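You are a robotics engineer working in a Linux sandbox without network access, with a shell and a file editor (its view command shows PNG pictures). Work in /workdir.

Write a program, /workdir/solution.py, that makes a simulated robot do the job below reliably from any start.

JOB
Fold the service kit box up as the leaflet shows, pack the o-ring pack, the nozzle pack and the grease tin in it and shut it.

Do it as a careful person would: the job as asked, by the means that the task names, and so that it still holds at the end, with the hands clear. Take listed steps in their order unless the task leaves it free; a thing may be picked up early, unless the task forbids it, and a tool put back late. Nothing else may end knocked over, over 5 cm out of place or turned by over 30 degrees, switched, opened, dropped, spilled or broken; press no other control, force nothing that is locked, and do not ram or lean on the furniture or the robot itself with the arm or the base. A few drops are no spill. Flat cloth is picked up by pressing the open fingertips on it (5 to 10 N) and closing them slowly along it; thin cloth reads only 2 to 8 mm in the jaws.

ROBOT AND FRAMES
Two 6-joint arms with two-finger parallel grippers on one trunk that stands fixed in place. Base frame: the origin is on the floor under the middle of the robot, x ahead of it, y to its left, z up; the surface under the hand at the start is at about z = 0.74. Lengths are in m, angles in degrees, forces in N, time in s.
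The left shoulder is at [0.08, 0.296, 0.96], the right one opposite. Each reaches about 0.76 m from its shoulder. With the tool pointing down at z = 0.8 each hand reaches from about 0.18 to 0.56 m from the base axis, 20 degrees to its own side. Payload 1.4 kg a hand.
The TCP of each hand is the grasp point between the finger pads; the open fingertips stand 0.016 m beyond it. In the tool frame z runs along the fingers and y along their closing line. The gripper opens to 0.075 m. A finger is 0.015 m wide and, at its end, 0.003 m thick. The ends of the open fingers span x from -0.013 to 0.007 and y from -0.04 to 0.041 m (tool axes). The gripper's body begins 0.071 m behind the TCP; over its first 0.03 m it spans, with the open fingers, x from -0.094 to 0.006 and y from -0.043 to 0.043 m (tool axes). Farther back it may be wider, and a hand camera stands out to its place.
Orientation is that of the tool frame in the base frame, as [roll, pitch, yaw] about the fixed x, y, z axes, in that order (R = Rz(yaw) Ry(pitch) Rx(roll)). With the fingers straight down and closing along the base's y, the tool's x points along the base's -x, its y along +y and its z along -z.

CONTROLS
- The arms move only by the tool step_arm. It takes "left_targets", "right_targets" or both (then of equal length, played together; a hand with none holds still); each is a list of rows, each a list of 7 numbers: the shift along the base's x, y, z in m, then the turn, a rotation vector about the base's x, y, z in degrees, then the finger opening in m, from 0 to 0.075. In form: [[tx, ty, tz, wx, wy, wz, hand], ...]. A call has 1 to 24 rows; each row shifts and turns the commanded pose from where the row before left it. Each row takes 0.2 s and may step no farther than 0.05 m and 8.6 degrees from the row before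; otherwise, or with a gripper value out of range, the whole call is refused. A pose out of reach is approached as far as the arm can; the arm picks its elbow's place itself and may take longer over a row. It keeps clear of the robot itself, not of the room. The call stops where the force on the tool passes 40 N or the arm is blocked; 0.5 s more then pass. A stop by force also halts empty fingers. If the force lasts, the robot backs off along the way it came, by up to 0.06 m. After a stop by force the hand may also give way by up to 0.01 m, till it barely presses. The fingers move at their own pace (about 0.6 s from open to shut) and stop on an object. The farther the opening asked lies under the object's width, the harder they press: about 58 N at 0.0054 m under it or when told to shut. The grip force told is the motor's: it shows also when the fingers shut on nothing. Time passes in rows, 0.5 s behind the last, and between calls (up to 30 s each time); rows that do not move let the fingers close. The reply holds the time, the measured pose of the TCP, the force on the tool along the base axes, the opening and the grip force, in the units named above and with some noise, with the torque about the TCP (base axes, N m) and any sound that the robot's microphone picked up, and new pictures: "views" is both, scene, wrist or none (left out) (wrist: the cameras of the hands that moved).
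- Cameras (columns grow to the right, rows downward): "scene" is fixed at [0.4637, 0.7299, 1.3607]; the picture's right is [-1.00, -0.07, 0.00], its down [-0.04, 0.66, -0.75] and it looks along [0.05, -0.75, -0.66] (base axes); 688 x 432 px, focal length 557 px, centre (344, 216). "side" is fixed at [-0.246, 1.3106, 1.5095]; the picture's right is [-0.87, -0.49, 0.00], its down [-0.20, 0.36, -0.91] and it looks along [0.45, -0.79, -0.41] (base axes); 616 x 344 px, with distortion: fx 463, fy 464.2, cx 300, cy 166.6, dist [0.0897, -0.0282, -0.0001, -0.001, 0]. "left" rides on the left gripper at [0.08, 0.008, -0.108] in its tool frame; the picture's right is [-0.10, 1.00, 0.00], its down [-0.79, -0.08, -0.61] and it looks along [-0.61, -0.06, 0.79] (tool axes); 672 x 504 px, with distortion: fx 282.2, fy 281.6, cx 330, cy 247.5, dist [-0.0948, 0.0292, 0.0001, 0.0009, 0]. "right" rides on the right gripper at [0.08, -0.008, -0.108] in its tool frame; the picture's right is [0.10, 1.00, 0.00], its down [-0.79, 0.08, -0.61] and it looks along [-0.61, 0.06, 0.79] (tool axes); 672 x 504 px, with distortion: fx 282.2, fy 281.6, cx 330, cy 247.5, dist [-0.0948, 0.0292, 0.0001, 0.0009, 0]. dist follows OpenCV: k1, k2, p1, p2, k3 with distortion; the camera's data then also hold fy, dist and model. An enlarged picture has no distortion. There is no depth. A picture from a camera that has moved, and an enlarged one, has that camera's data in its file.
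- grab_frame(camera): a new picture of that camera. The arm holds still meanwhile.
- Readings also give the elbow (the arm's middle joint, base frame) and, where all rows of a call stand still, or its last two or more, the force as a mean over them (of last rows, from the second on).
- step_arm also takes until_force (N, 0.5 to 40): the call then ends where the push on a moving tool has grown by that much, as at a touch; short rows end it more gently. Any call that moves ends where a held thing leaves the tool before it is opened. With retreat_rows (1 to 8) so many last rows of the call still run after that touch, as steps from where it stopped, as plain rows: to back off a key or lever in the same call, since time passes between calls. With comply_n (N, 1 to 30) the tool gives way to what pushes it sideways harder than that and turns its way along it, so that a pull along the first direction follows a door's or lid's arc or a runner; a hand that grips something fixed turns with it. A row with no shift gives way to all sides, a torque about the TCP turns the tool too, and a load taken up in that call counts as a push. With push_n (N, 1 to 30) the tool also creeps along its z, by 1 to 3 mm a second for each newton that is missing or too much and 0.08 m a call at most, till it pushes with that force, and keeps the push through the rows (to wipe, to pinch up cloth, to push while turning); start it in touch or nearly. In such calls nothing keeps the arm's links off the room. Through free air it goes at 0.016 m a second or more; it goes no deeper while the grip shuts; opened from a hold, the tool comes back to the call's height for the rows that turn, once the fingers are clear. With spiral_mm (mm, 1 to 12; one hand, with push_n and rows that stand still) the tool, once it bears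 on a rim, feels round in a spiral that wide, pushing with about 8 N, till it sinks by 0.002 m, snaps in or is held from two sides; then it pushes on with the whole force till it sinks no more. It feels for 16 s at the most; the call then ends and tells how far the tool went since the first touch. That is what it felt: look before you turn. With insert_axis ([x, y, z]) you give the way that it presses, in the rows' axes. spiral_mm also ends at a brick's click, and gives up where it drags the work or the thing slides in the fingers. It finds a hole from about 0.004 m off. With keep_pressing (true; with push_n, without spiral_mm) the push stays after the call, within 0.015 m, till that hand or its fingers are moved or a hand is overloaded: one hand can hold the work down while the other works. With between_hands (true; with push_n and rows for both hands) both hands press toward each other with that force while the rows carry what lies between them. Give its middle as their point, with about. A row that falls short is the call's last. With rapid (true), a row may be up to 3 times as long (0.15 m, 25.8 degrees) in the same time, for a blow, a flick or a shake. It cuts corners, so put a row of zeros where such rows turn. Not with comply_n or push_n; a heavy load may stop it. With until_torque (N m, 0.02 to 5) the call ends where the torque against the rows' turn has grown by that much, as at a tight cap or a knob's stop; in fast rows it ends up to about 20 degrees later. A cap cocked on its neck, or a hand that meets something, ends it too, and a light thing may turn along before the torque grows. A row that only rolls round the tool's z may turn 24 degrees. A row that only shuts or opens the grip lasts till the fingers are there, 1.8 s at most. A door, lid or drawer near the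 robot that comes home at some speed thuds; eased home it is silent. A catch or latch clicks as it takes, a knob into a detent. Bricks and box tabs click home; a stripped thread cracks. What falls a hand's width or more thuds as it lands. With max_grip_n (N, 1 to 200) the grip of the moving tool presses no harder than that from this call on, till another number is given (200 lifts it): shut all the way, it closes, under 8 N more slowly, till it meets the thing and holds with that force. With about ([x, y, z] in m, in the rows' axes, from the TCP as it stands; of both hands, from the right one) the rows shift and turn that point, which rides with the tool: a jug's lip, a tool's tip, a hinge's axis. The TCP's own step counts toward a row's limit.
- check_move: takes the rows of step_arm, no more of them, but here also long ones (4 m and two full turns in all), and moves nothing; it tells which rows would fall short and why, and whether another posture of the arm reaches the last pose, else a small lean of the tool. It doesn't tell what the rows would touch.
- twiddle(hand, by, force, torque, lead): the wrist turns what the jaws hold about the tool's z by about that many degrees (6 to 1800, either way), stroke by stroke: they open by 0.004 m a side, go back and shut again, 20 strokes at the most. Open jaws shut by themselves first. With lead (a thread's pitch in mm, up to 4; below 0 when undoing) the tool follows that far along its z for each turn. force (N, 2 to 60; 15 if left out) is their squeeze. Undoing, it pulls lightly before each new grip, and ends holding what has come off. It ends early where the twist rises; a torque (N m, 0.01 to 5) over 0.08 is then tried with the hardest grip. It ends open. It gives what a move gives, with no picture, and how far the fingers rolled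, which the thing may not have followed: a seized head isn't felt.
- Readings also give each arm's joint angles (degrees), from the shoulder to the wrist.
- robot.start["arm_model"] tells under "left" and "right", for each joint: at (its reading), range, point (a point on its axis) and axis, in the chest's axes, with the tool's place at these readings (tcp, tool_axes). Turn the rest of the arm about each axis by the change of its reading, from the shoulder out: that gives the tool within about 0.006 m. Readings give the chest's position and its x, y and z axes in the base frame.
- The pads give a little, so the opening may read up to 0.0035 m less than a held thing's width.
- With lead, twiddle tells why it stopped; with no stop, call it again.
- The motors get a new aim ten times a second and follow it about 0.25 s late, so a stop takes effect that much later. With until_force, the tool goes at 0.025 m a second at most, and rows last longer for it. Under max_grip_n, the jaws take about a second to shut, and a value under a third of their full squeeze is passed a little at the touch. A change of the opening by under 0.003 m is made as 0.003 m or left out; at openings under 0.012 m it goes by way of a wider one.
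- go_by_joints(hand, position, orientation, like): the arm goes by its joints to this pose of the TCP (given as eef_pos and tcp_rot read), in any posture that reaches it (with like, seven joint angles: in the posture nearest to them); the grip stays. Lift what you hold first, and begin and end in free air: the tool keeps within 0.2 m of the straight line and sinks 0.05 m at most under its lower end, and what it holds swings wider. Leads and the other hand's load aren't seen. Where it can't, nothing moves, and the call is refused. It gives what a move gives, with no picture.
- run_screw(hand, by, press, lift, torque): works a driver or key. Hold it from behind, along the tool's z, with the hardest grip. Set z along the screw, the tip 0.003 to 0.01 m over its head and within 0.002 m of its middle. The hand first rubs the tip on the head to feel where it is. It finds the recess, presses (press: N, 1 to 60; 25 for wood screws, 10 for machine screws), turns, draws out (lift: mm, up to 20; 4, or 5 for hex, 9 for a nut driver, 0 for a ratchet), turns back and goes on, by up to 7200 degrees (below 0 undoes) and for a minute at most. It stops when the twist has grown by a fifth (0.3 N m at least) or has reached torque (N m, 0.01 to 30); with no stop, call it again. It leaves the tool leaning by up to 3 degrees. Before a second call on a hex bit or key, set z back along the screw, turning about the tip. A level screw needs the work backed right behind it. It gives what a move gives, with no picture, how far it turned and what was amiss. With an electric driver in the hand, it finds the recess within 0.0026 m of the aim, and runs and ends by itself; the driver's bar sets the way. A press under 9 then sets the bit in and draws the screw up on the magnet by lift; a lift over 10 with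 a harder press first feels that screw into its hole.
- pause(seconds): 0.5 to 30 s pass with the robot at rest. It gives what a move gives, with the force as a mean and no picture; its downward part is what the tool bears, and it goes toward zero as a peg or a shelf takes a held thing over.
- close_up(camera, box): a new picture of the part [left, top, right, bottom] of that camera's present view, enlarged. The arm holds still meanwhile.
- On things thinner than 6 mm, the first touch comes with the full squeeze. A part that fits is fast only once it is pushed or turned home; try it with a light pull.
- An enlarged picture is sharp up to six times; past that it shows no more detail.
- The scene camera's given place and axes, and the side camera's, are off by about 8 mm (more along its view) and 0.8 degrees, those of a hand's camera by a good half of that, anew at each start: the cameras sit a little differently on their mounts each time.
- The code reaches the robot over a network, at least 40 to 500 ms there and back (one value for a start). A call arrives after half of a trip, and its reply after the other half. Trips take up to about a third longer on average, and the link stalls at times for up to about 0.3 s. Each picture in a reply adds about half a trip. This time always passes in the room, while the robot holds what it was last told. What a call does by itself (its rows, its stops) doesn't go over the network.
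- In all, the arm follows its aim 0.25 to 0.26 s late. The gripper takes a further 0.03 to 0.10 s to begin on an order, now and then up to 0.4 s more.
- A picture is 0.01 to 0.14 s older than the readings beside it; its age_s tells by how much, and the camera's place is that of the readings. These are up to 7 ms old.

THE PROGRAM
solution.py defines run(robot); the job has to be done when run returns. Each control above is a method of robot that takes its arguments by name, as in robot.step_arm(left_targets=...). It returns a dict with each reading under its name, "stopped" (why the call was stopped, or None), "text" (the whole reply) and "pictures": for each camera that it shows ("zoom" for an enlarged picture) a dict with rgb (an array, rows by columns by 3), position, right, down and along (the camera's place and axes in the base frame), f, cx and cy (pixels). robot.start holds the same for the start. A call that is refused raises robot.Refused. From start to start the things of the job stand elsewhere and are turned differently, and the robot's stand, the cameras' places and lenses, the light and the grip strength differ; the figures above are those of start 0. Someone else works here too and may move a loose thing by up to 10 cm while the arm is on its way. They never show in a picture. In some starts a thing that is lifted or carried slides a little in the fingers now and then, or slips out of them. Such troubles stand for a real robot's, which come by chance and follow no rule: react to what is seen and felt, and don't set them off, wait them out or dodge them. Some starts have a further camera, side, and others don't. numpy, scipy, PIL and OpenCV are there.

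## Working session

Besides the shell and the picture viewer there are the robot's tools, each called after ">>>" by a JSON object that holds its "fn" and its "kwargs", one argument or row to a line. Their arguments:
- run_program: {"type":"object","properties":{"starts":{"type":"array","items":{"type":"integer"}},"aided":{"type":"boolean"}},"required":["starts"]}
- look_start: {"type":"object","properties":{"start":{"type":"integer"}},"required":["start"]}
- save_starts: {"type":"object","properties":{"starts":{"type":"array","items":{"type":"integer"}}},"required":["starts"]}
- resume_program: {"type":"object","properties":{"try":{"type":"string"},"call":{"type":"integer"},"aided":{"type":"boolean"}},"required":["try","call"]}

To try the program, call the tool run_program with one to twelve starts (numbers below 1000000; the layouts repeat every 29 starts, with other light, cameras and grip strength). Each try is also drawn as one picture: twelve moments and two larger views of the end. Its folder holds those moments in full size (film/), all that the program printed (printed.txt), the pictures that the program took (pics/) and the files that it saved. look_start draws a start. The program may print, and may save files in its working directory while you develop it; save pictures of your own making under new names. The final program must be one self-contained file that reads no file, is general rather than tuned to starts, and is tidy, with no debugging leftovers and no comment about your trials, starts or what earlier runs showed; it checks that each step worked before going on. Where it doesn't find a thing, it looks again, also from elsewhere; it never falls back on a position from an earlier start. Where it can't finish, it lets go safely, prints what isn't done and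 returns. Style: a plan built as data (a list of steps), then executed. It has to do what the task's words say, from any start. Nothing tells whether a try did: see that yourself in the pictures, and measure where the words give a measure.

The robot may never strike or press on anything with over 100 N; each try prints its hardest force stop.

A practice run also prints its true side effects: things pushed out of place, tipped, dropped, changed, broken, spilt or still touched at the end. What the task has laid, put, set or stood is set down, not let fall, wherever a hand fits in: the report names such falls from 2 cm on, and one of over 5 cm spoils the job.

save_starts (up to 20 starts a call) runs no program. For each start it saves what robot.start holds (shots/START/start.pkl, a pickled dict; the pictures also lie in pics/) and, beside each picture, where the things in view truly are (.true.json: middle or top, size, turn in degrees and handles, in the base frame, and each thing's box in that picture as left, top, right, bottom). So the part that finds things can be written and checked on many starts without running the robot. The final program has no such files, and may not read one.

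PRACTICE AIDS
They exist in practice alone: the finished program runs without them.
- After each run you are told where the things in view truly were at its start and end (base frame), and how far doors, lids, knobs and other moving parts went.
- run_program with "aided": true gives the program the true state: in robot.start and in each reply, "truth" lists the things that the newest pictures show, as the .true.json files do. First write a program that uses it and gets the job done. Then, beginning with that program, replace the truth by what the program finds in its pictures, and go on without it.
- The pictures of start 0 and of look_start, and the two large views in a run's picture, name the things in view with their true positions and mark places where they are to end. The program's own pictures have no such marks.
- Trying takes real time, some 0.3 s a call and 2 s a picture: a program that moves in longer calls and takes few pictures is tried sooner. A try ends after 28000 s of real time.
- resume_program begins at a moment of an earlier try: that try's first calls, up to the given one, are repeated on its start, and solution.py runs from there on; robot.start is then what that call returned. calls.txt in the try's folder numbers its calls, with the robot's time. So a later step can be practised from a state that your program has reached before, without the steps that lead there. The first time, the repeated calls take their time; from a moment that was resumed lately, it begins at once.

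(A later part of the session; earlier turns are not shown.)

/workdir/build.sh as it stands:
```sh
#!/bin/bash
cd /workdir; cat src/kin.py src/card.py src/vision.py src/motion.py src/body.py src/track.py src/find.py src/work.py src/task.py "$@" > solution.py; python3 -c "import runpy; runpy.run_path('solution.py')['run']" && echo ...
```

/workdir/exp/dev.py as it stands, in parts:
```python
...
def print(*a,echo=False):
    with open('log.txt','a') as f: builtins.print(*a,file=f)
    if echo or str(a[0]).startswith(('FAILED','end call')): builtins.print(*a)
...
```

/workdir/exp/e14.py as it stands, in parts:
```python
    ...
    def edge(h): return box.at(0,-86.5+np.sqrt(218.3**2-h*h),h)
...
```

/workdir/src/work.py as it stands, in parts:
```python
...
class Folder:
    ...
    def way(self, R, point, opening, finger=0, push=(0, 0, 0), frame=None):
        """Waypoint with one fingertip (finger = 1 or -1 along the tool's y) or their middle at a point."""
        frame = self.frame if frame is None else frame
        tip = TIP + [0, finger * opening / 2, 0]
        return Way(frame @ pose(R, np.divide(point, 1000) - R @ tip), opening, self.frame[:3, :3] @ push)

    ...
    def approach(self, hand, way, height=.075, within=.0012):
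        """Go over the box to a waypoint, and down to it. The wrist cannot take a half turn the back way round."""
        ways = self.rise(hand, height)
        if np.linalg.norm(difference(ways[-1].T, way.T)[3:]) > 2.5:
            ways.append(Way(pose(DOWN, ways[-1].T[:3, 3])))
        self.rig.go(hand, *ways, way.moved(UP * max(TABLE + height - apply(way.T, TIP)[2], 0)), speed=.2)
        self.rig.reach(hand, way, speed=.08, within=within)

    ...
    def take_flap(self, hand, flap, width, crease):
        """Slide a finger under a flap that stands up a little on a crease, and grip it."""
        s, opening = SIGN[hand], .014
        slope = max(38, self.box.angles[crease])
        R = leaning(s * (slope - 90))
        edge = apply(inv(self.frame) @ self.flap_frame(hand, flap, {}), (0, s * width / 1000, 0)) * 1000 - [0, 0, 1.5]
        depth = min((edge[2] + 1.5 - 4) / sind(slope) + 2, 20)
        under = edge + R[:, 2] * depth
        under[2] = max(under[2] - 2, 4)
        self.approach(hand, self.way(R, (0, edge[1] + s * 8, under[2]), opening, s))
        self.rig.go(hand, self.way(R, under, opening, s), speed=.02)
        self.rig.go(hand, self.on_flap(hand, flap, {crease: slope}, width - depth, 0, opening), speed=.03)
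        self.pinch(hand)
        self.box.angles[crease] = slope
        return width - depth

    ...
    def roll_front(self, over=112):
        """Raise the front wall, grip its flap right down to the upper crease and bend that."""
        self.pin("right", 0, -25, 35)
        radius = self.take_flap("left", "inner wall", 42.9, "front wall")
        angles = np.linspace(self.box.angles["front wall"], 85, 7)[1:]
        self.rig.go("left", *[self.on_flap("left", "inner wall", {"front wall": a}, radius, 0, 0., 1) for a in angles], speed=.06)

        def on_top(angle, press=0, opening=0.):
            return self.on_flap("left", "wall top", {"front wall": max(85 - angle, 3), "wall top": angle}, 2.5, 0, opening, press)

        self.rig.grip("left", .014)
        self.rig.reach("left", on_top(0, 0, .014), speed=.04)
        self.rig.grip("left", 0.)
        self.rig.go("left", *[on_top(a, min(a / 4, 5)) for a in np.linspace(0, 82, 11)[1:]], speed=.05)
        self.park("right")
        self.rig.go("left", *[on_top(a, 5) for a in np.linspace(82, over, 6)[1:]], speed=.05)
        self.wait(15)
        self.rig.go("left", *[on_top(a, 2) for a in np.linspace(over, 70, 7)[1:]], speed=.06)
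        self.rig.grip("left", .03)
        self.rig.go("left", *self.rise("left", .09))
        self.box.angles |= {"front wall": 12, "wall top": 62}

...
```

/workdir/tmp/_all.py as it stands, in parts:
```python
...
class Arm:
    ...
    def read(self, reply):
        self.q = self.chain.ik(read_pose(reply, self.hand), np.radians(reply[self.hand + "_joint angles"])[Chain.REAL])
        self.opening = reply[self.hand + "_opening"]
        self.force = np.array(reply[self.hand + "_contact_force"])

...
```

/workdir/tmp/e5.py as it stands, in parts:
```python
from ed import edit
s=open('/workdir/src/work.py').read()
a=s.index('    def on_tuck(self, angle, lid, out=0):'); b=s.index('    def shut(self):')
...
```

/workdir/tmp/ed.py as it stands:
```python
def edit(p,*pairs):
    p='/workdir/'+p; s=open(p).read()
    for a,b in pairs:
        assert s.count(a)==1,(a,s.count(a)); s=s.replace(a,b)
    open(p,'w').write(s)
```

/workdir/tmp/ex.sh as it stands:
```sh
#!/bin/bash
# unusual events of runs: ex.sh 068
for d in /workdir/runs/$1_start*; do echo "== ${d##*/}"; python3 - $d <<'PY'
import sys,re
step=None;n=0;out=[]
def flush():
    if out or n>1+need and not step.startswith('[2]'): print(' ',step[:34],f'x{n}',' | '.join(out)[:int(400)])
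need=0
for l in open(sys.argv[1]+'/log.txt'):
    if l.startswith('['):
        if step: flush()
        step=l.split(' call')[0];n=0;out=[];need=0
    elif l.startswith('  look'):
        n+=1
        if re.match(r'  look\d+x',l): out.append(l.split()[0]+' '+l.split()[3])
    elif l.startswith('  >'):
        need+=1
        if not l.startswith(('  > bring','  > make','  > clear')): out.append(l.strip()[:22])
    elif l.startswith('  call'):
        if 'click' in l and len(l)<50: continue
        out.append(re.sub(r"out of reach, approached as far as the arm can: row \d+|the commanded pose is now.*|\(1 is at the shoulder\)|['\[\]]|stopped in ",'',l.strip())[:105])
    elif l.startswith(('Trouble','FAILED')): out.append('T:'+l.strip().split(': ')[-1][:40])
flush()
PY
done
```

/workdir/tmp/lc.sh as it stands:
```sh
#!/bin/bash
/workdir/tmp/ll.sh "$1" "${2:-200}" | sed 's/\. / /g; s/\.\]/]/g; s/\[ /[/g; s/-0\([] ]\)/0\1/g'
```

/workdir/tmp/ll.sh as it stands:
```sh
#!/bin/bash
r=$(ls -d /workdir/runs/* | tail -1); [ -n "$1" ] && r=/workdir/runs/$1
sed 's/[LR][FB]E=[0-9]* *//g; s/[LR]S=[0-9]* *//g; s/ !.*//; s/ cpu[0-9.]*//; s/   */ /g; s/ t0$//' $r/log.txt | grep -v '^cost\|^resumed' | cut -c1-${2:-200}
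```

```bash
cd /workdir && tmp/ex.sh 094; for s in 5 8 11 0 2; do echo == $s; tmp/lc.sh 094_start$s | sed -n '/^\[4\]/,/^\[6\]\|^\[7\]/p' | cut -c1-200; done
```

```text
== 094_start0
  [19] pack the o-ring pack x2 call 705 "left hand  (row 1: the arm cant take that pose from this posture; short by 0.0 m and 3.0 degree
  [20] pack the nozzle pack x2 call 729 row 6 (right hand): the held thing left the tool;  | T:the held thing left the tool; the comman
== 094_start11
  [5] lift the left side x2 T:the right hand has missed the card
  [13] lift the front wall x2 
  [15] lock the front wall x1 call 561 row 2 (left hand): the held thing left the tool; 
  [22] shut the box x1 look865x3 trust0.74
== 094_start12
  [15] lock the front wall x1 call 479 row 2 (left hand): the held thing left the tool;  | call 482 "left hand  (row 1: the arm cant take that pose from this posture; short by 0.0 m and 4.0 degree
  [22] shut the box x1 look786x3 trust0.72
== 094_start19
  [15] lock the front wall x1 call 471 row 3 (left hand): the held thing left the tool;  | call 476 row 2 (left hand): the held thing left the tool;  | look513x2 trust0.84
  [17] fold the right wing x2 call 577 "right hand  (row 1: the arm cant take that pose from this posture; short by 0.0 m and 3.0 degre
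  [20] pack the nozzle pack x1 call 691 "right hand  (row 1: the arm cant take that pose from this posture; short by 0.0 m and 3.0 degre
  [22] shut the box x1 look783x3 trust0.74
== 094_start2
  [15] lock the front wall x1 look468x2 trust0.82
  [22] shut the box x1 look723x3 trust0.77
== 094_start33
  [15] lock the front wall x1 call 470 row 2 (left hand): the held thing left the tool; 
  [22] shut the box x1 look762x3 trust0.80
== 094_start42
  [9] fold the left back ear in x2 call 294 "left hand  (row 1: the arm cant take that pose from this posture; short by 0.0 m and 3.0 degree
  [15] lock the front wall x1 call 500 row 2 (left hand): the held thing left the tool;  | look544x3 trust0.81
  [19] pack the o-ring pack x2 look678x3 trust0.80
== 094_start45
  [15] lock the front wall x1 call 498 row 2 (left hand): the held thing left the tool; 
  [22] shut the box x1 look807x3 trust0.82
== 094_start46
  [15] lock the front wall x1 call 475 row 2 (left hand): the held thing left the tool; 
  [22] shut the box x1 look771x3 trust0.75
== 094_start5
  [5] lift the left side x2 T:the right hand has missed the card
  [22] shut the box x1 look798x2 trust0.82
== 094_start7
  [15] lock the front wall x1 call 471 row 2 (left hand): the held thing left the tool; 
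  [17] fold the right wing x2 call 569 "right hand  (row 1: the arm cant take that pose from this posture; short by 0.0 m and 3.0 degre
  [22] shut the box x1 look775x3 trust0.77
== 094_start8
  [5] lift the left side x2 T:the right hand has missed the card
  [15] lock the front wall x1 call 464 row 2 (left hand): the held thing left the tool;  | look504x2 trust0.86
  [17] fold the right wing x2 call 575 "right hand  (row 1: the arm cant take that pose from this posture; short by 0.0 m and 3.0 degre
  [22] shut the box x1 look774x3 trust0.73
== 5
[4] lift the right side call 162 real246
 look195 t271 trust1.00 box[373.2 -12 ] 1.0 || off[2.8 0 ] -0.5 true: 
[5] lift the left side call 195 real340
Trouble while trying to lift the left side: the right hand has missed the card
 look211 t292 trust1.00 box[375 6.4] -1.9 || off[3 -0.4] -0.4 true: 
 look249 t396 trust0.93 box[368.8 4.6] -1.2 || off[2.2 -0.6] 0.0 true: 
[7] stand the left side up call 249 real503
== 8
[4] lift the right side call 136 real250
 look171 t290 trust1.00 box[377.3 -5 ] -0.9 || off[5.7 -7 ] -1.4 true: 
[5] lift the left side call 171 real355
Trouble while trying to lift the left side: the right hand has missed the card
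 look187 t316 trust1.00 box[383 16.1] -2.6 || off[7 -7.1] -1.4 true: 
 look223 t427 trust0.97 box[379.8 16.7] -2.0 || off[6.2 -6.7] -1.4 true: 
[7] stand the left side up call 223 real523
== 11
[4] lift the right side call 185 real295
 look219 t322 trust1.00 box[373.1 -2.6] 0.6 || off[5.9 -4.4] -0.6 true: 
[5] lift the left side call 219 real394
Trouble while trying to lift the left side: the right hand has missed the card
 look235 t344 trust1.00 box[375.3 19.5] -2.3 || off[6.7 -4.5] -0.6 true: 
 look274 t448 trust0.94 box[370.5 18.8] -1.7 || off[5.5 -3.8] -0.6 true: 
[7] stand the left side up call 274 real560
== 0
[4] lift the right side call 185 real291
 look222 t330 trust1.00 box[370.2 -8.8] -0.4 || off[-7.2 0.8] -0.2 true: 
[5] lift the left side call 222 real396
 look260 t433 trust0.96 box[364.6 -9.4] 0.2 || off[-6.6 0.4] -0.2 true: 
[7] stand the left side up call 260 real537
== 2
[4] lift the right side call 145 real227
 look179 t264 trust1.00 box[365 -6.4] -3.5 || off[6 -0.6] 0.0 true: 
[5] lift the left side call 179 real330
 look215 t366 trust0.96 box[359.4 -4.7] -3.3 || off[5.6 -0.3] -0.1 true: 
[7] stand the left side up call 215 real477
```

```bash
cd /workdir/tmp && cat ll.sh && python3 - <<'E'
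from ed import edit
edit('src/work.py',
("self.approach(hand, self.way(R, (0, edge[1] + s * 8, under[2]), opening, s))","self.approach(hand, self.way(R, (0, edge[1] + s * 8, max(edge[2] - 3.5, 4)), opening, s))"),
("*[on_top(a, 5) for a in np.linspace(82, over, 6)[1:]]","*[on_top(a, 7.5) for a in np.linspace(82, over, 6)[1:]]"))
E
cd ..; for s in 0 2 5 7 8 11 12 19 33 42 45 46; do echo -n "$s: "; python3 - <<E
import re
L=open('/workdir/runs/094_start$s/log.txt').read()
out=[]
for k in (4,13,14,15):
    m=re.search(r'\[%d\].*?(?=\n\[)'%k,L,re.S)
    l=[x for x in m.group(0).split('\n') if x.startswith('  look')][-1]
    out.append(' '.join(w for w in l.split('||')[0].split() if w.startswith(('FW','WT','IW') if k>4 else 'RS')))
print(' | '.join(out))
E
done
```

```text
#!/bin/bash
r=$(ls -d /workdir/runs/* | tail -1); [ -n "$1" ] && r=/workdir/runs/$1
sed 's/[LR][FB]E=[0-9]* *//g; s/[LR]S=[0-9]* *//g; s/ !.*//; s/ cpu[0-9.]*//; s/   */ /g; s/ t0$//' $r/log.txt | grep -v '^cost\|^resumed' | cut -c1-${2:-200}
0: RS=13 | FW=13 | FW=20 WT=55 | FW=91 WT=87 IW=93
2: RS=14 | FW=15 | FW=12 WT=67 | FW=91 WT=87 IW=93
5: RS=14 | FW=13 | FW=12 WT=65 | FW=91 WT=87 IW=93
7: RS=11 | FW=16 | FW=12 WT=66 | FW=90 WT=86 IW=93
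8: RS=15 | FW=13 | FW=13 WT=64 | FW=90 WT=87 IW=93
11: RS=16 | FW=15 | FW=15 WT=61 | FW=90 WT=87 IW=93
12: RS=12 | FW=13 | FW=12 WT=65 | FW=90 WT=87 IW=93
19: RS=14 | FW=15 | FW=14 WT=66 | FW=91 WT=87 IW=93
33: RS=16 | FW=14 | FW=18 WT=60 | FW=89 WT=87 IW=93
42: RS=8 | FW=15 | FW=12 WT=65 | FW=95 WT=87 IW=93
45: RS=11 | FW=14 | FW=16 WT=59 | FW=89 WT=87 IW=93
46: RS=14 | FW=15 | FW=18 WT=57 | FW=91 WT=87 IW=93
```

```bash
cd /workdir && grep -n "^UNTIL\|^FROM" exp/dev.py && ./build.sh exp/dev.py && cd tmp && ONLY=5,14 python3 dry2.py .375 2>&1 | tail -15
```

```text
137:UNTIL=FROM=None
built
7 stand the left side up 34s 
8 fold the left front ear in 42s 
9 fold the left back ear in 42s 
10 fold the right front ear in 42s 
11 fold the right back ear in 42s 
12 turn the front to the left 21s 
13 lift the front wall 57s 
14 bend the front wall's top 42s shirt=24(left)
15 lock the front wall 71s 
16 raise the back wall and fold the left wing 36s 
17 fold the right wing 34s 
18 fold the tuck 26s 
22 shut the box 58s 
time 728.4000000000032
[[655.0, -64.0], [655.0, 64.0], [483.0, 220.0], [422.0, 234.0], [378.0, 228.0], [306.0, 209.0], [243.0, 159.0], [209.0, 109.0], [197.0, 79.0], [189.0, 16.0], [199.0, -48.0], [266.0, -176.0], [321.0, -235.0], [405.0, -242.0], [462.0, -235.0], [511.0, -217.0], [543.0, -200.0], [599.0, -154.0], [622.0, -127.0]]
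```

>>> {"fn": "run_program", "kwargs": {
  "starts": [30,32,34,35,37,38,39,40,43,44,47,71],
  "aided": true
}}

```text
start 30: the program ran to its end; ended at 1599 s after 806 calls; force stops 0; side effects: none; picture: runs/095_start30/film.png
truly, at the start (base frame, m): service kit box middle [0.411, -0.067, 0.741], turned -83.0 degrees; o-ring pack middle [0.479, 0.162, 0.749], turned -33.0 degrees; service kit box inside top [0.413, -0.067, 0.743], turned -83.0 degrees; nozzle pack middle [0.646, -0.277, 0.749], turned -135.0 degrees; grease tin middle [0.345, -0.276, 0.749], turned -153.0 degrees; service kit box left front ear middle [0.304, 0.029, 0.741], turned to -0.0 degrees (shut 90.0, open 0.0); service kit box right front ear middle [0.331, -0.187, 0.741], turned to -0.0 degrees (shut 90.0, open 0.0); service kit box left side middle [0.397, 0.041, 0.741], turned to 0.0 degrees (shut 90.0, open 0.0); service kit box right side middle [0.425, -0.176, 0.741], turned to 0.0 degrees (shut 90.0, open 0.0); service kit box left back ear middle [0.488, 0.052, 0.741], turned to 0.0 degrees (shut 90.0, open 0.0); service kit box front wall middle [0.32, -0.079, 0.741], turned to -0.0 degrees (shut 90.0, open 0.0); service kit box wall top middle [0.294, -0.082, 0.741], turned to -0.0 degrees (shut 90.0, open 0.0); service kit box inner wall middle [0.269, -0.085, 0.741], turned to 0.0 degrees (shut 90.0, open 0.0); service kit box right back ear middle [0.515, -0.164, 0.741], turned to 0.0 degrees (shut 90.0, open 0.0); service kit box back wall middle [0.502, -0.056, 0.741], turned to -0.0 degrees (shut 90.0, open 0.0); service kit box left lid wing middle [0.578, 0.054, 0.741], turned to 0.0 degrees (shut 90.0, open 0.0)
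truly, at the end (base frame, m): service kit box middle [0.358, 0.021, 0.741], turned -180.0 degrees; o-ring pack middle [0.388, 0.046, 0.752], turned -1.0 degrees; service kit box inside top [0.358, 0.02, 0.743], turned -180.0 degrees; nozzle pack middle [0.384, -0.011, 0.752], turned -180.0 degrees; grease tin middle [0.308, 0.019, 0.752], turned -150.0 degrees; service kit box wall top middle [0.358, 0.087, 0.787], turned to 90.2 degrees (shut 90.0, open 0.0); service kit box right front ear middle [0.3, 0.087, 0.764], turned to 89.6 degrees (shut 90.0, open 0.0); service kit box front wall middle [0.358, 0.091, 0.764], turned to 89.3 degrees (shut 90.0, open 0.0); service kit box lid flap middle [0.358, 0.079, 0.768], turned to 86.5 degrees (shut 90.0, open 0.0); service kit box inner wall middle [0.358, 0.084, 0.764], turned to 88.9 degrees (shut 90.0, open 0.0); service kit box left front ear middle [0.416, 0.088, 0.764], turned to 89.6 degrees (shut 90.0, open 0.0); service kit box right back ear middle [0.297, -0.045, 0.764], turned to 89.3 degrees (shut 90.0, open 0.0); service kit box right lid wing middle [0.276, 0.017, 0.769], turned to 87.7 degrees (shut 90.0, open 0.0); service kit box right side middle [0.272, 0.021, 0.764], turned to 89.5 degrees (shut 90.0, open 0.0); service kit box lid middle [0.359, 0.014, 0.786], turned to 93.0 degrees (shut 90.0, open 0.0); service kit box back wall middle [0.359, -0.049, 0.764], turned to 87.2 degrees (shut 90.0, open 0.0)
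truly, parts that move: service kit box left front ear turns from 90 (shut) to 0 (open) degrees: -0 at the start, -7 to 153.1 on the way, 89.6 at the end; service kit box right front ear turns from 90 (shut) to 0 (open) degrees: -0 at the start, -7 to 159.9 on the way, 89.6 at the end; service kit box left side turns from 90 (shut) to 0 (open) degrees: 0 at the start, -0.1 to 139.6 on the way, 89.5 at the end; service kit box right side turns from 90 (shut) to 0 (open) degrees: 0 at the start, -0.1 to 139.6 on the way, 89.5 at the end; service kit box left back ear turns from 90 (shut) to 0 (open) degrees: 0 at the start, -7.3 to 151.3 on the way, 89.3 at the end; service kit box front wall turns from 90 (shut) to 0 (open) degrees: -0 at the start, -0.3 to 90.6 on the way, 89.3 at the end; service kit box wall top turns from 90 (shut) to 0 (open) degrees: -0 at the start, -0.2 to 109.6 on the way, 90.2 at the end; service kit box inner wall turns from 90 (shut) to 0 (open) degrees: 0 at the start, 0 to 105.9 on the way, 88.9 at the end
end call 803 real2126

start 32: the program ran to its end; ended at 1570 s after 785 calls; force stops 0; side effects: none; picture: runs/095_start32/film.png
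truly, at the start (base frame, m): service kit box middle [0.327, -0.046, 0.741], turned -109.0 degrees; o-ring pack middle [0.439, 0.233, 0.749], turned -180.0 degrees; service kit box inside top [0.329, -0.047, 0.743], turned -109.0 degrees; nozzle pack middle [0.336, -0.227, 0.749], turned -179.0 degrees; grease tin middle [0.62, -0.26, 0.749], turned -155.0 degrees; service kit box left side middle [0.363, 0.057, 0.741], turned to 0.0 degrees (shut 90.0, open 0.0); service kit box left front ear middle [0.274, 0.088, 0.741], turned to -0.0 degrees (shut 90.0, open 0.0); service kit box right back ear middle [0.378, -0.179, 0.741], turned to 0.0 degrees (shut 90.0, open 0.0); service kit box right side middle [0.292, -0.149, 0.741], turned to 0.0 degrees (shut 90.0, open 0.0); service kit box front wall middle [0.241, -0.016, 0.741], turned to -0.0 degrees (shut 90.0, open 0.0); service kit box wall top middle [0.216, -0.008, 0.741], turned to -0.0 degrees (shut 90.0, open 0.0); service kit box right lid wing middle [0.466, -0.199, 0.741], turned to 0.0 degrees (shut 90.0, open 0.0); service kit box left back ear middle [0.449, 0.027, 0.741], turned to 0.0 degrees (shut 90.0, open 0.0); service kit box inner wall middle [0.192, 0.001, 0.741], turned to -0.0 degrees (shut 90.0, open 0.0); service kit box right front ear middle [0.203, -0.118, 0.741], turned to -0.0 degrees (shut 90.0, open 0.0); service kit box back wall middle [0.414, -0.076, 0.741], turned to -0.0 degrees (shut 90.0, open 0.0)
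truly, at the end (base frame, m): service kit box middle [0.352, 0.027, 0.741], turned -179.0 degrees; o-ring pack middle [0.385, 0.051, 0.752], turned -180.0 degrees; service kit box inside top [0.352, 0.025, 0.743], turned -179.0 degrees; nozzle pack middle [0.378, -0.001, 0.752], turned 180.0 degrees; grease tin middle [0.305, 0.024, 0.752], turned -153.0 degrees; service kit box wall top middle [0.352, 0.093, 0.787], turned to 88.7 degrees (shut 90.0, open 0.0); service kit box right front ear middle [0.293, 0.092, 0.764], turned to 89.6 degrees (shut 90.0, open 0.0); service kit box front wall middle [0.352, 0.097, 0.764], turned to 89.3 degrees (shut 90.0, open 0.0); service kit box inner wall middle [0.352, 0.089, 0.765], turned to 90.4 degrees (shut 90.0, open 0.0); service kit box lid flap middle [0.352, 0.086, 0.762], turned to 87.3 degrees (shut 90.0, open 0.0); service kit box right back ear middle [0.292, -0.039, 0.764], turned to 89.6 degrees (shut 90.0, open 0.0); service kit box left front ear middle [0.41, 0.094, 0.764], turned to 89.6 degrees (shut 90.0, open 0.0); service kit box right side middle [0.266, 0.026, 0.764], turned to 89.5 degrees (shut 90.0, open 0.0); service kit box back wall middle [0.353, -0.042, 0.764], turned to 90.1 degrees (shut 90.0, open 0.0); service kit box right lid wing middle [0.27, 0.023, 0.766], turned to 88.0 degrees (shut 90.0, open 0.0); service kit box lid middle [0.352, 0.022, 0.783], turned to 92.9 degrees (shut 90.0, open 0.0)
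truly, parts that move: service kit box left side turns from 90 (shut) to 0 (open) degrees: 0 at the start, -0.1 to 139.7 on the way, 89.5 at the end; service kit box left front ear turns from 90 (shut) to 0 (open) degrees: -0 at the start, -7.2 to 160.8 on the way, 89.6 at the end; service kit box right back ear turns from 90 (shut) to 0 (open) degrees: 0 at the start, -6.8 to 151.2 on the way, 89.6 at the end; service kit box right side turns from 90 (shut) to 0 (open) degrees: 0 at the start, -0.1 to 139.3 on the way, 89.5 at the end; service kit box front wall turns from 90 (shut) to 0 (open) degrees: -0 at the start, -0.1 to 90.8 on the way, 89.3 at the end; service kit box wall top turns from 90 (shut) to 0 (open) degrees: -0 at the start, -0.2 to 110.7 on the way, 88.7 at the end; service kit box right lid wing turns from 90 (shut) to 0 (open) degrees: 0 at the start, 0 to 147.6 on the way, 88 at the end; service kit box left back ear turns from 90 (shut) to 0 (open) degrees: 0 at the start, -7.5 to 153.2 on the way, 89.6 at the end
end call 782 real2204

start 34: the program ran to its end; ended at 1444 s after 787 calls; force stops 0; side effects: none; picture: runs/095_start34/film.png
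truly, at the start (base frame, m): service kit box middle [0.376, 0.037, 0.741], turned -87.0 degrees; o-ring pack middle [0.291, 0.257, 0.749], turned -145.0 degrees; service kit box inside top [0.378, 0.037, 0.743], turned -87.0 degrees; nozzle pack middle [0.448, -0.231, 0.749], turned 163.0 degrees; grease tin middle [0.349, -0.176, 0.749], turned 129.0 degrees; service kit box left front ear middle [0.275, 0.14, 0.741], turned to -0.0 degrees (shut 90.0, open 0.0); service kit box right front ear middle [0.289, -0.078, 0.741], turned to -0.0 degrees (shut 90.0, open 0.0); service kit box left side middle [0.37, 0.146, 0.741], turned to 0.0 degrees (shut 90.0, open 0.0); service kit box right side middle [0.383, -0.072, 0.741], turned to 0.0 degrees (shut 90.0, open 0.0); service kit box front wall middle [0.284, 0.031, 0.741], turned to -0.0 degrees (shut 90.0, open 0.0); service kit box wall top middle [0.259, 0.03, 0.741], turned to -0.0 degrees (shut 90.0, open 0.0); service kit box inner wall middle [0.233, 0.028, 0.741], turned to 0.0 degrees (shut 90.0, open 0.0); service kit box left back ear middle [0.461, 0.151, 0.741], turned to 0.0 degrees (shut 90.0, open 0.0); service kit box right back ear middle [0.474, -0.066, 0.741], turned to 0.0 degrees (shut 90.0, open 0.0); service kit box back wall middle [0.468, 0.042, 0.741], turned to -0.0 degrees (shut 90.0, open 0.0); service kit box left lid wing middle [0.551, 0.146, 0.741], turned to 0.0 degrees (shut 90.0, open 0.0)
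truly, at the end (base frame, m): service kit box middle [0.368, 0.031, 0.741], turned -179.0 degrees; o-ring pack middle [0.396, 0.056, 0.752], turned 180.0 degrees; service kit box inside top [0.368, 0.03, 0.743], turned -179.0 degrees; nozzle pack middle [0.397, 0.003, 0.752], turned -179.0 degrees; grease tin middle [0.317, 0.027, 0.752], turned 129.0 degrees; service kit box wall top middle [0.368, 0.097, 0.787], turned to 86.4 degrees (shut 90.0, open 0.0); service kit box right front ear middle [0.309, 0.096, 0.764], turned to 89.6 degrees (shut 90.0, open 0.0); service kit box front wall middle [0.368, 0.101, 0.764], turned to 89.4 degrees (shut 90.0, open 0.0); service kit box inner wall middle [0.368, 0.093, 0.765], turned to 92.7 degrees (shut 90.0, open 0.0); service kit box lid flap middle [0.368, 0.09, 0.762], turned to 87.4 degrees (shut 90.0, open 0.0); service kit box left front ear middle [0.426, 0.098, 0.764], turned to 89.6 degrees (shut 90.0, open 0.0); service kit box right back ear middle [0.308, -0.035, 0.764], turned to 89.6 degrees (shut 90.0, open 0.0); service kit box right side middle [0.282, 0.03, 0.764], turned to 89.4 degrees (shut 90.0, open 0.0); service kit box right lid wing middle [0.286, 0.027, 0.766], turned to 87.6 degrees (shut 90.0, open 0.0); service kit box lid middle [0.368, 0.026, 0.783], turned to 92.8 degrees (shut 90.0, open 0.0); service kit box back wall middle [0.369, -0.038, 0.764], turned to 90.0 degrees (shut 90.0, open 0.0)
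truly, parts that move: service kit box left front ear turns from 90 (shut) to 0 (open) degrees: -0 at the start, -7 to 156.6 on the way, 89.6 at the end; service kit box right front ear turns from 90 (shut) to 0 (open) degrees: -0 at the start, -6.7 to 158.9 on the way, 89.6 at the end; service kit box left side turns from 90 (shut) to 0 (open) degrees: 0 at the start, 0 to 139.6 on the way, 89 at the end; service kit box right side turns from 90 (shut) to 0 (open) degrees: 0 at the start, -0.1 to 139.1 on the way, 89.4 at the end; service kit box front wall turns from 90 (shut) to 0 (open) degrees: -0 at the start, -0.1 to 90.7 on the way, 89.4 at the end; service kit box wall top turns from 90 (shut) to 0 (open) degrees: -0 at the start, -0.3 to 109.3 on the way, 86.4 at the end; service kit box inner wall turns from 90 (shut) to 0 (open) degrees: 0 at the start, 0 to 107.6 on the way, 92.7 at the end; service kit box left back ear turns from 90 (shut) to 0 (open) degrees: 0 at the start, -7.3 to 152.6 on the way, 89.6 at the end
end call 785 real2020

start 35: the program ran to its end; ended at 1502 s after 760 calls; force stops 0; side effects: none; picture: runs/095_start35/film.png
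truly, at the start (base frame, m): service kit box middle [0.465, -0.056, 0.741], turned -77.0 degrees; o-ring pack middle [0.579, 0.168, 0.749], turned -129.0 degrees; service kit box inside top [0.467, -0.055, 0.743], turned -77.0 degrees; nozzle pack middle [0.683, -0.324, 0.749], turned 108.0 degrees; grease tin middle [0.598, -0.257, 0.749], turned 93.0 degrees; service kit box right front ear middle [0.399, -0.184, 0.741], turned to -0.0 degrees (shut 90.0, open 0.0); service kit box left front ear middle [0.349, 0.029, 0.741], turned to -0.0 degrees (shut 90.0, open 0.0); service kit box right side middle [0.491, -0.162, 0.741], turned to 0.0 degrees (shut 90.0, open 0.0); service kit box inner wall middle [0.326, -0.089, 0.741], turned to -0.0 degrees (shut 90.0, open 0.0); service kit box wall top middle [0.351, -0.083, 0.741], turned to -0.0 degrees (shut 90.0, open 0.0); service kit box left side middle [0.44, 0.05, 0.741], turned to 0.0 degrees (shut 90.0, open 0.0); service kit box front wall middle [0.376, -0.077, 0.741], turned to -0.0 degrees (shut 90.0, open 0.0); service kit box right back ear middle [0.579, -0.141, 0.741], turned to 0.0 degrees (shut 90.0, open 0.0); service kit box left back ear middle [0.529, 0.071, 0.741], turned to 0.0 degrees (shut 90.0, open 0.0); service kit box back wall middle [0.555, -0.035, 0.741], turned to -0.0 degrees (shut 90.0, open 0.0); service kit box left lid wing middle [0.619, 0.082, 0.741], turned to 0.0 degrees (shut 90.0, open 0.0)
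truly, at the end (base frame, m): service kit box middle [0.364, 0.022, 0.741], turned 179.0 degrees; o-ring pack middle [0.394, 0.045, 0.752], turned 179.0 degrees; service kit box inside top [0.363, 0.02, 0.743], turned 179.0 degrees; nozzle pack middle [0.39, -0.008, 0.752], turned 179.0 degrees; grease tin middle [0.318, 0.021, 0.752], turned 95.0 degrees; service kit box wall top middle [0.365, 0.088, 0.787], turned to 83.5 degrees (shut 90.0, open 0.0); service kit box right front ear middle [0.306, 0.088, 0.764], turned to 89.6 degrees (shut 90.0, open 0.0); service kit box front wall middle [0.365, 0.091, 0.764], turned to 89.4 degrees (shut 90.0, open 0.0); service kit box inner wall middle [0.365, 0.084, 0.765], turned to 95.5 degrees (shut 90.0, open 0.0); service kit box lid flap middle [0.364, 0.079, 0.767], turned to 86.1 degrees (shut 90.0, open 0.0); service kit box left front ear middle [0.423, 0.086, 0.764], turned to 89.6 degrees (shut 90.0, open 0.0); service kit box right back ear middle [0.301, -0.043, 0.764], turned to 89.3 degrees (shut 90.0, open 0.0); service kit box right side middle [0.277, 0.023, 0.764], turned to 89.4 degrees (shut 90.0, open 0.0); service kit box right lid wing middle [0.281, 0.018, 0.769], turned to 88.0 degrees (shut 90.0, open 0.0); service kit box lid middle [0.363, 0.014, 0.786], turned to 93.5 degrees (shut 90.0, open 0.0); service kit box back wall middle [0.362, -0.049, 0.764], turned to 87.2 degrees (shut 90.0, open 0.0)
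truly, parts that move: service kit box right front ear turns from 90 (shut) to 0 (open) degrees: -0 at the start, -7.6 to 152 on the way, 89.6 at the end; service kit box left front ear turns from 90 (shut) to 0 (open) degrees: -0 at the start, -8.1 to 149.5 on the way, 89.6 at the end; service kit box right side turns from 90 (shut) to 0 (open) degrees: 0 at the start, -0.1 to 139.9 on the way, 89.4 at the end; service kit box inner wall turns from 90 (shut) to 0 (open) degrees: -0 at the start, -0.1 to 110.9 on the way, 95.5 at the end; service kit box wall top turns from 90 (shut) to 0 (open) degrees: -0 at the start, -0.5 to 98.1 on the way, 83.5 at the end; service kit box left side turns from 90 (shut) to 0 (open) degrees: 0 at the start, -0.1 to 140.1 on the way, 88.9 at the end; service kit box front wall turns from 90 (shut) to 0 (open) degrees: -0 at the start, -1.8 to 90.6 on the way, 89.4 at the end; service kit box right back ear turns from 90 (shut) to 0 (open) degrees: 0 at the start, -7.9 to 150.8 on the way, 89.3 at the end
end call 759 real1939

start 37: the program ran to its end; ended at 1578 s after 796 calls; force stops 0; side effects: none; picture: runs/095_start37/film.png
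truly, at the start (base frame, m): service kit box middle [0.42, -0.095, 0.741], turned -107.0 degrees; o-ring pack middle [0.358, 0.14, 0.749], turned -169.0 degrees; service kit box inside top [0.421, -0.095, 0.743], turned -107.0 degrees; nozzle pack middle [0.446, -0.308, 0.749], turned 27.0 degrees; grease tin middle [0.324, -0.269, 0.749], turned -39.0 degrees; service kit box left front ear middle [0.363, 0.037, 0.741], turned to -0.0 degrees (shut 90.0, open 0.0); service kit box right front ear middle [0.297, -0.171, 0.741], turned to -0.0 degrees (shut 90.0, open 0.0); service kit box inner wall middle [0.283, -0.052, 0.741], turned to 0.0 degrees (shut 90.0, open 0.0); service kit box right side middle [0.387, -0.199, 0.741], turned to 0.0 degrees (shut 90.0, open 0.0); service kit box wall top middle [0.307, -0.06, 0.741], turned to -0.0 degrees (shut 90.0, open 0.0); service kit box front wall middle [0.332, -0.067, 0.741], turned to -0.0 degrees (shut 90.0, open 0.0); service kit box right back ear middle [0.474, -0.226, 0.741], turned to 0.0 degrees (shut 90.0, open 0.0); service kit box left side middle [0.452, 0.009, 0.741], turned to 0.0 degrees (shut 90.0, open 0.0); service kit box back wall middle [0.507, -0.123, 0.741], turned to -0.0 degrees (shut 90.0, open 0.0); service kit box right lid wing middle [0.563, -0.244, 0.741], turned to 0.0 degrees (shut 90.0, open 0.0); service kit box left back ear middle [0.539, -0.018, 0.741], turned to 0.0 degrees (shut 90.0, open 0.0)
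truly, at the end (base frame, m): service kit box middle [0.366, 0.021, 0.741], turned 179.0 degrees; o-ring pack middle [0.392, 0.047, 0.752], turned 178.0 degrees; service kit box inside top [0.366, 0.02, 0.743], turned 179.0 degrees; nozzle pack middle [0.387, -0.009, 0.752], turned 0.0 degrees; grease tin middle [0.318, 0.021, 0.752], turned 7.0 degrees; service kit box wall top middle [0.367, 0.087, 0.787], turned to 88.0 degrees (shut 90.0, open 0.0); service kit box right front ear middle [0.309, 0.089, 0.764], turned to 89.6 degrees (shut 90.0, open 0.0); service kit box front wall middle [0.367, 0.091, 0.764], turned to 89.3 degrees (shut 90.0, open 0.0); service kit box inner wall middle [0.367, 0.084, 0.765], turned to 91.1 degrees (shut 90.0, open 0.0); service kit box lid flap middle [0.367, 0.08, 0.762], turned to 87.8 degrees (shut 90.0, open 0.0); service kit box left front ear middle [0.425, 0.086, 0.764], turned to 89.6 degrees (shut 90.0, open 0.0); service kit box right back ear middle [0.303, -0.043, 0.764], turned to 89.9 degrees (shut 90.0, open 0.0); service kit box right side middle [0.279, 0.023, 0.764], turned to 89.4 degrees (shut 90.0, open 0.0); service kit box right lid wing middle [0.283, 0.02, 0.766], turned to 87.6 degrees (shut 90.0, open 0.0); service kit box lid middle [0.366, 0.017, 0.783], turned to 92.5 degrees (shut 90.0, open 0.0); service kit box back wall middle [0.364, -0.048, 0.764], turned to 90.5 degrees (shut 90.0, open 0.0)
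truly, parts that move: service kit box left front ear turns from 90 (shut) to 0 (open) degrees: -0 at the start, -7.9 to 155.5 on the way, 89.6 at the end; service kit box right front ear turns from 90 (shut) to 0 (open) degrees: -0 at the start, -6.8 to 154.4 on the way, 89.6 at the end; service kit box inner wall turns from 90 (shut) to 0 (open) degrees: 0 at the start, 0 to 110.4 on the way, 91.1 at the end; service kit box right side turns from 90 (shut) to 0 (open) degrees: 0 at the start, -0.1 to 139.5 on the way, 89.4 at the end; service kit box wall top turns from 90 (shut) to 0 (open) degrees: -0 at the start, -0 to 110.8 on the way, 88 at the end; service kit box front wall turns from 90 (shut) to 0 (open) degrees: -0 at the start, -0 to 90.7 on the way, 89.3 at the end; service kit box right back ear turns from 90 (shut) to 0 (open) degrees: 0 at the start, -7.2 to 154.1 on the way, 89.9 at the end; service kit box left side turns from 90 (shut) to 0 (open) degrees: 0 at the start, -0.1 to 140 on the way, 89.4 at the end
end call 793 real2099

start 38: the program ran to its end; ended at 1825 s after 821 calls; force stops 0; side effects: none; picture: runs/095_start38/film.png
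truly, at the start (base frame, m): service kit box middle [0.454, 0.074, 0.741], turned -61.0 degrees; o-ring pack middle [0.39, 0.275, 0.749], turned 121.0 degrees; service kit box inside top [0.455, 0.075, 0.743], turned -61.0 degrees; nozzle pack middle [0.442, -0.241, 0.749], turned -100.0 degrees; grease tin middle [0.608, -0.087, 0.749], turned -153.0 degrees; service kit box right front ear middle [0.424, -0.067, 0.741], turned to -0.0 degrees (shut 90.0, open 0.0); service kit box inner wall middle [0.329, 0.005, 0.741], turned to 0.0 degrees (shut 90.0, open 0.0); service kit box wall top middle [0.351, 0.017, 0.741], turned to -0.0 degrees (shut 90.0, open 0.0); service kit box front wall middle [0.374, 0.03, 0.741], turned to -0.0 degrees (shut 90.0, open 0.0); service kit box left front ear middle [0.319, 0.124, 0.741], turned to -0.0 degrees (shut 90.0, open 0.0); service kit box left side middle [0.401, 0.17, 0.741], turned to 0.0 degrees (shut 90.0, open 0.0); service kit box right side middle [0.507, -0.022, 0.741], turned to 0.0 degrees (shut 90.0, open 0.0); service kit box left back ear middle [0.481, 0.213, 0.741], turned to 0.0 degrees (shut 90.0, open 0.0); service kit box back wall middle [0.534, 0.118, 0.741], turned to -0.0 degrees (shut 90.0, open 0.0); service kit box right back ear middle [0.586, 0.022, 0.741], turned to 0.0 degrees (shut 90.0, open 0.0); service kit box left lid wing middle [0.565, 0.248, 0.741], turned to 0.0 degrees (shut 90.0, open 0.0)
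truly, at the end (base frame, m): service kit box middle [0.371, 0.036, 0.741], turned -178.0 degrees; o-ring pack middle [0.397, 0.063, 0.752], turned -177.0 degrees; service kit box inside top [0.371, 0.035, 0.743], turned -178.0 degrees; nozzle pack middle [0.395, 0.008, 0.752], turned -177.0 degrees; grease tin middle [0.326, 0.032, 0.752], turned -151.0 degrees; service kit box wall top middle [0.368, 0.102, 0.786], turned to 91.5 degrees (shut 90.0, open 0.0); service kit box right front ear middle [0.31, 0.1, 0.764], turned to 89.6 degrees (shut 90.0, open 0.0); service kit box front wall middle [0.368, 0.106, 0.764], turned to 89.4 degrees (shut 90.0, open 0.0); service kit box inner wall middle [0.368, 0.099, 0.764], turned to 88.8 degrees (shut 90.0, open 0.0); service kit box lid flap middle [0.369, 0.095, 0.762], turned to 83.4 degrees (shut 90.0, open 0.0); service kit box left front ear middle [0.426, 0.105, 0.764], turned to 89.6 degrees (shut 90.0, open 0.0); service kit box right back ear middle [0.313, -0.032, 0.764], turned to 89.4 degrees (shut 90.0, open 0.0); service kit box right side middle [0.284, 0.033, 0.764], turned to 89.6 degrees (shut 90.0, open 0.0); service kit box right lid wing middle [0.289, 0.028, 0.766], turned to 87.7 degrees (shut 90.0, open 0.0); service kit box lid middle [0.371, 0.03, 0.783], turned to 94.8 degrees (shut 90.0, open 0.0); service kit box back wall middle [0.374, -0.033, 0.764], turned to 88.0 degrees (shut 90.0, open 0.0)
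truly, parts that move: service kit box right front ear turns from 90 (shut) to 0 (open) degrees: -0 at the start, -8 to 157.4 on the way, 89.6 at the end; service kit box inner wall turns from 90 (shut) to 0 (open) degrees: 0 at the start, -0.5 to 107.1 on the way, 88.8 at the end; service kit box wall top turns from 90 (shut) to 0 (open) degrees: -0 at the start, -0.6 to 110.8 on the way, 91.5 at the end; service kit box front wall turns from 90 (shut) to 0 (open) degrees: -0 at the start, -0 to 90.6 on the way, 89.4 at the end; service kit box left front ear turns from 90 (shut) to 0 (open) degrees: -0 at the start, -7.4 to 157.3 on the way, 89.6 at the end; service kit box left side turns from 90 (shut) to 0 (open) degrees: 0 at the start, -0.1 to 139.8 on the way, 89.1 at the end; service kit box right side turns from 90 (shut) to 0 (open) degrees: 0 at the start, -0.1 to 140.1 on the way, 89.6 at the end; service kit box left back ear turns from 90 (shut) to 0 (open) degrees: 0 at the start, -7.7 to 151 on the way, 89.5 at the end
end call 818 real2357

start 39: the program ran to its end; ended at 2054 s after 960 calls; force stops 0; side effects: none; picture: runs/095_start39/film.png
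truly, at the start (base frame, m): service kit box middle [0.311, 0.046, 0.741], turned -85.0 degrees; o-ring pack middle [0.32, 0.302, 0.749], turned 101.0 degrees; service kit box inside top [0.313, 0.046, 0.743], turned -85.0 degrees; nozzle pack middle [0.584, -0.092, 0.749], turned -125.0 degrees; grease tin middle [0.448, -0.156, 0.749], turned -160.0 degrees; adjusting knob middle [0.405, -0.47, 0.853], turned -90.0 degrees; service kit box left side middle [0.301, 0.155, 0.741], turned to 0.0 degrees (shut 90.0, open 0.0); service kit box left front ear middle [0.207, 0.146, 0.741], turned to -0.0 degrees (shut 90.0, open 0.0); service kit box left back ear middle [0.392, 0.163, 0.741], turned to 0.0 degrees (shut 90.0, open 0.0); scrap dish middle [0.285, -0.62, 0.752], turned -90.0 degrees; service kit box front wall middle [0.22, 0.037, 0.741], turned to -0.0 degrees (shut 90.0, open 0.0); service kit box back wall middle [0.403, 0.054, 0.741], turned to -0.0 degrees (shut 90.0, open 0.0); service kit box wall top middle [0.194, 0.035, 0.741], turned to -0.0 degrees (shut 90.0, open 0.0); service kit box inner wall middle [0.169, 0.033, 0.741], turned to 0.0 degrees (shut 90.0, open 0.0); service kit box left lid wing middle [0.483, 0.161, 0.741], turned to 0.0 degrees (shut 90.0, open 0.0); service kit box lid middle [0.489, 0.062, 0.741], turned to -0.0 degrees (shut 90.0, open 0.0)
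truly, at the end (base frame, m): service kit box middle [0.356, 0.038, 0.741], turned 180.0 degrees; o-ring pack middle [0.386, 0.059, 0.752], turned 178.0 degrees; service kit box inside top [0.356, 0.036, 0.743], turned 180.0 degrees; nozzle pack middle [0.374, 0.005, 0.752], turned -179.0 degrees; grease tin middle [0.309, 0.032, 0.752], turned -159.0 degrees; service kit box lid flap middle [0.356, 0.094, 0.794], turned to 91.6 degrees (shut 90.0, open 0.0); service kit box wall top middle [0.356, 0.104, 0.787], turned to 89.5 degrees (shut 90.0, open 0.0); service kit box right front ear middle [0.298, 0.104, 0.764], turned to 89.6 degrees (shut 90.0, open 0.0); service kit box front wall middle [0.356, 0.107, 0.764], turned to 89.3 degrees (shut 90.0, open 0.0); service kit box inner wall middle [0.356, 0.1, 0.764], turned to 89.6 degrees (shut 90.0, open 0.0); service kit box right lid wing middle [0.273, 0.035, 0.783], turned to 87.6 degrees (shut 90.0, open 0.0); adjusting knob middle [0.405, -0.47, 0.853], turned -90.0 degrees; service kit box lid middle [0.356, 0.028, 0.799], turned to 82.3 degrees (shut 90.0, open 0.0); service kit box left front ear middle [0.414, 0.103, 0.764], turned to 89.6 degrees (shut 90.0, open 0.0); service kit box right side middle [0.269, 0.038, 0.764], turned to 89.4 degrees (shut 90.0, open 0.0); service kit box right back ear middle [0.294, -0.028, 0.764], turned to 89.3 degrees (shut 90.0, open 0.0)
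truly, parts that move: service kit box left side turns from 90 (shut) to 0 (open) degrees: 0 at the start, 0 to 139.6 on the way, 89.1 at the end; service kit box left front ear turns from 90 (shut) to 0 (open) degrees: -0 at the start, -7.1 to 153.6 on the way, 89.6 at the end; service kit box left back ear turns from 90 (shut) to 0 (open) degrees: 0 at the start, -7.4 to 153.6 on the way, 89.2 at the end; service kit box front wall turns from 90 (shut) to 0 (open) degrees: -0 at the start, -0 to 90.6 on the way, 89.3 at the end; service kit box back wall turns from 90 (shut) to 0 (open) degrees: -0 at the start, -0.8 to 90.8 on the way, 86 at the end; service kit box wall top turns from 90 (shut) to 0 (open) degrees: -0 at the start, -0.1 to 102.8 on the way, 89.5 at the end; service kit box inner wall turns from 90 (shut) to 0 (open) degrees: 0 at the start, 0 to 110.1 on the way, 89.6 at the end; service kit box left lid wing turns from 90 (shut) to 0 (open) degrees: 0 at the start, 0 to 147.4 on the way, 87.6 at the end
end call 959 real2838

start 40: the program ran to its end; ended at 1813 s after 854 calls; force stops 0; side effects: none; picture: runs/095_start40/film.png
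truly, at the start (base frame, m): service kit box middle [0.384, 0.015, 0.741], turned -78.0 degrees; o-ring pack middle [0.487, 0.205, 0.749], turned 115.0 degrees; service kit box inside top [0.386, 0.016, 0.743], turned -78.0 degrees; nozzle pack middle [0.46, -0.183, 0.749], turned -159.0 degrees; grease tin middle [0.614, -0.177, 0.749], turned 109.0 degrees; service kit box right front ear middle [0.314, -0.111, 0.741], turned to -0.0 degrees (shut 90.0, open 0.0); service kit box right side middle [0.407, -0.092, 0.741], turned to 0.0 degrees (shut 90.0, open 0.0); service kit box left front ear middle [0.269, 0.102, 0.741], turned to -0.0 degrees (shut 90.0, open 0.0); service kit box front wall middle [0.294, -0.004, 0.741], turned to -0.0 degrees (shut 90.0, open 0.0); service kit box wall top middle [0.269, -0.009, 0.741], turned to -0.0 degrees (shut 90.0, open 0.0); service kit box inner wall middle [0.244, -0.014, 0.741], turned to 0.0 degrees (shut 90.0, open 0.0); service kit box left side middle [0.362, 0.122, 0.741], turned to 0.0 degrees (shut 90.0, open 0.0); service kit box right back ear middle [0.496, -0.073, 0.741], turned to 0.0 degrees (shut 90.0, open 0.0); service kit box left back ear middle [0.451, 0.141, 0.741], turned to 0.0 degrees (shut 90.0, open 0.0); service kit box back wall middle [0.474, 0.034, 0.741], turned to -0.0 degrees (shut 90.0, open 0.0); service kit box right lid wing middle [0.582, -0.044, 0.741], turned to 0.0 degrees (shut 90.0, open 0.0)
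truly, at the end (base frame, m): service kit box middle [0.365, 0.03, 0.741], turned -179.0 degrees; o-ring pack middle [0.396, 0.056, 0.752], turned -179.0 degrees; service kit box inside top [0.365, 0.028, 0.743], turned -179.0 degrees; nozzle pack middle [0.388, 0.0, 0.752], turned -179.0 degrees; grease tin middle [0.313, 0.026, 0.752], turned 111.0 degrees; service kit box wall top middle [0.364, 0.096, 0.787], turned to 90.6 degrees (shut 90.0, open 0.0); service kit box right front ear middle [0.306, 0.095, 0.764], turned to 89.6 degrees (shut 90.0, open 0.0); service kit box front wall middle [0.364, 0.099, 0.764], turned to 89.3 degrees (shut 90.0, open 0.0); service kit box inner wall middle [0.364, 0.092, 0.764], turned to 88.5 degrees (shut 90.0, open 0.0); service kit box lid flap middle [0.364, 0.088, 0.762], turned to 87.4 degrees (shut 90.0, open 0.0); service kit box left front ear middle [0.422, 0.096, 0.764], turned to 89.6 degrees (shut 90.0, open 0.0); service kit box right back ear middle [0.304, -0.037, 0.764], turned to 89.6 degrees (shut 90.0, open 0.0); service kit box right side middle [0.278, 0.029, 0.764], turned to 89.5 degrees (shut 90.0, open 0.0); service kit box right lid wing middle [0.282, 0.026, 0.766], turned to 88.1 degrees (shut 90.0, open 0.0); service kit box lid middle [0.365, 0.025, 0.783], turned to 92.8 degrees (shut 90.0, open 0.0); service kit box back wall middle [0.366, -0.039, 0.764], turned to 90.1 degrees (shut 90.0, open 0.0)
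truly, parts that move: service kit box right front ear turns from 90 (shut) to 0 (open) degrees: -0 at the start, -7.8 to 153.7 on the way, 89.6 at the end; service kit box right side turns from 90 (shut) to 0 (open) degrees: 0 at the start, -0.1 to 140 on the way, 89.5 at the end; service kit box left front ear turns from 90 (shut) to 0 (open) degrees: -0 at the start, -7.1 to 160.1 on the way, 89.6 at the end; service kit box front wall turns from 90 (shut) to 0 (open) degrees: -0 at the start, -0 to 90.5 on the way, 89.3 at the end; service kit box wall top turns from 90 (shut) to 0 (open) degrees: -0 at the start, -0.6 to 110.2 on the way, 90.6 at the end; service kit box inner wall turns from 90 (shut) to 0 (open) degrees: 0 at the start, -0.2 to 108 on the way, 88.5 at the end; service kit box left side turns from 90 (shut) to 0 (open) degrees: 0 at the start, 0 to 139.7 on the way, 89.3 at the end; service kit box right back ear turns from 90 (shut) to 0 (open) degrees: 0 at the start, -8.1 to 150.9 on the way, 89.6 at the end
end call 851 real2457

start 43: the program ran to its end; ended at 1609 s after 827 calls; force stops 0; side effects: none; picture: runs/095_start43/film.png
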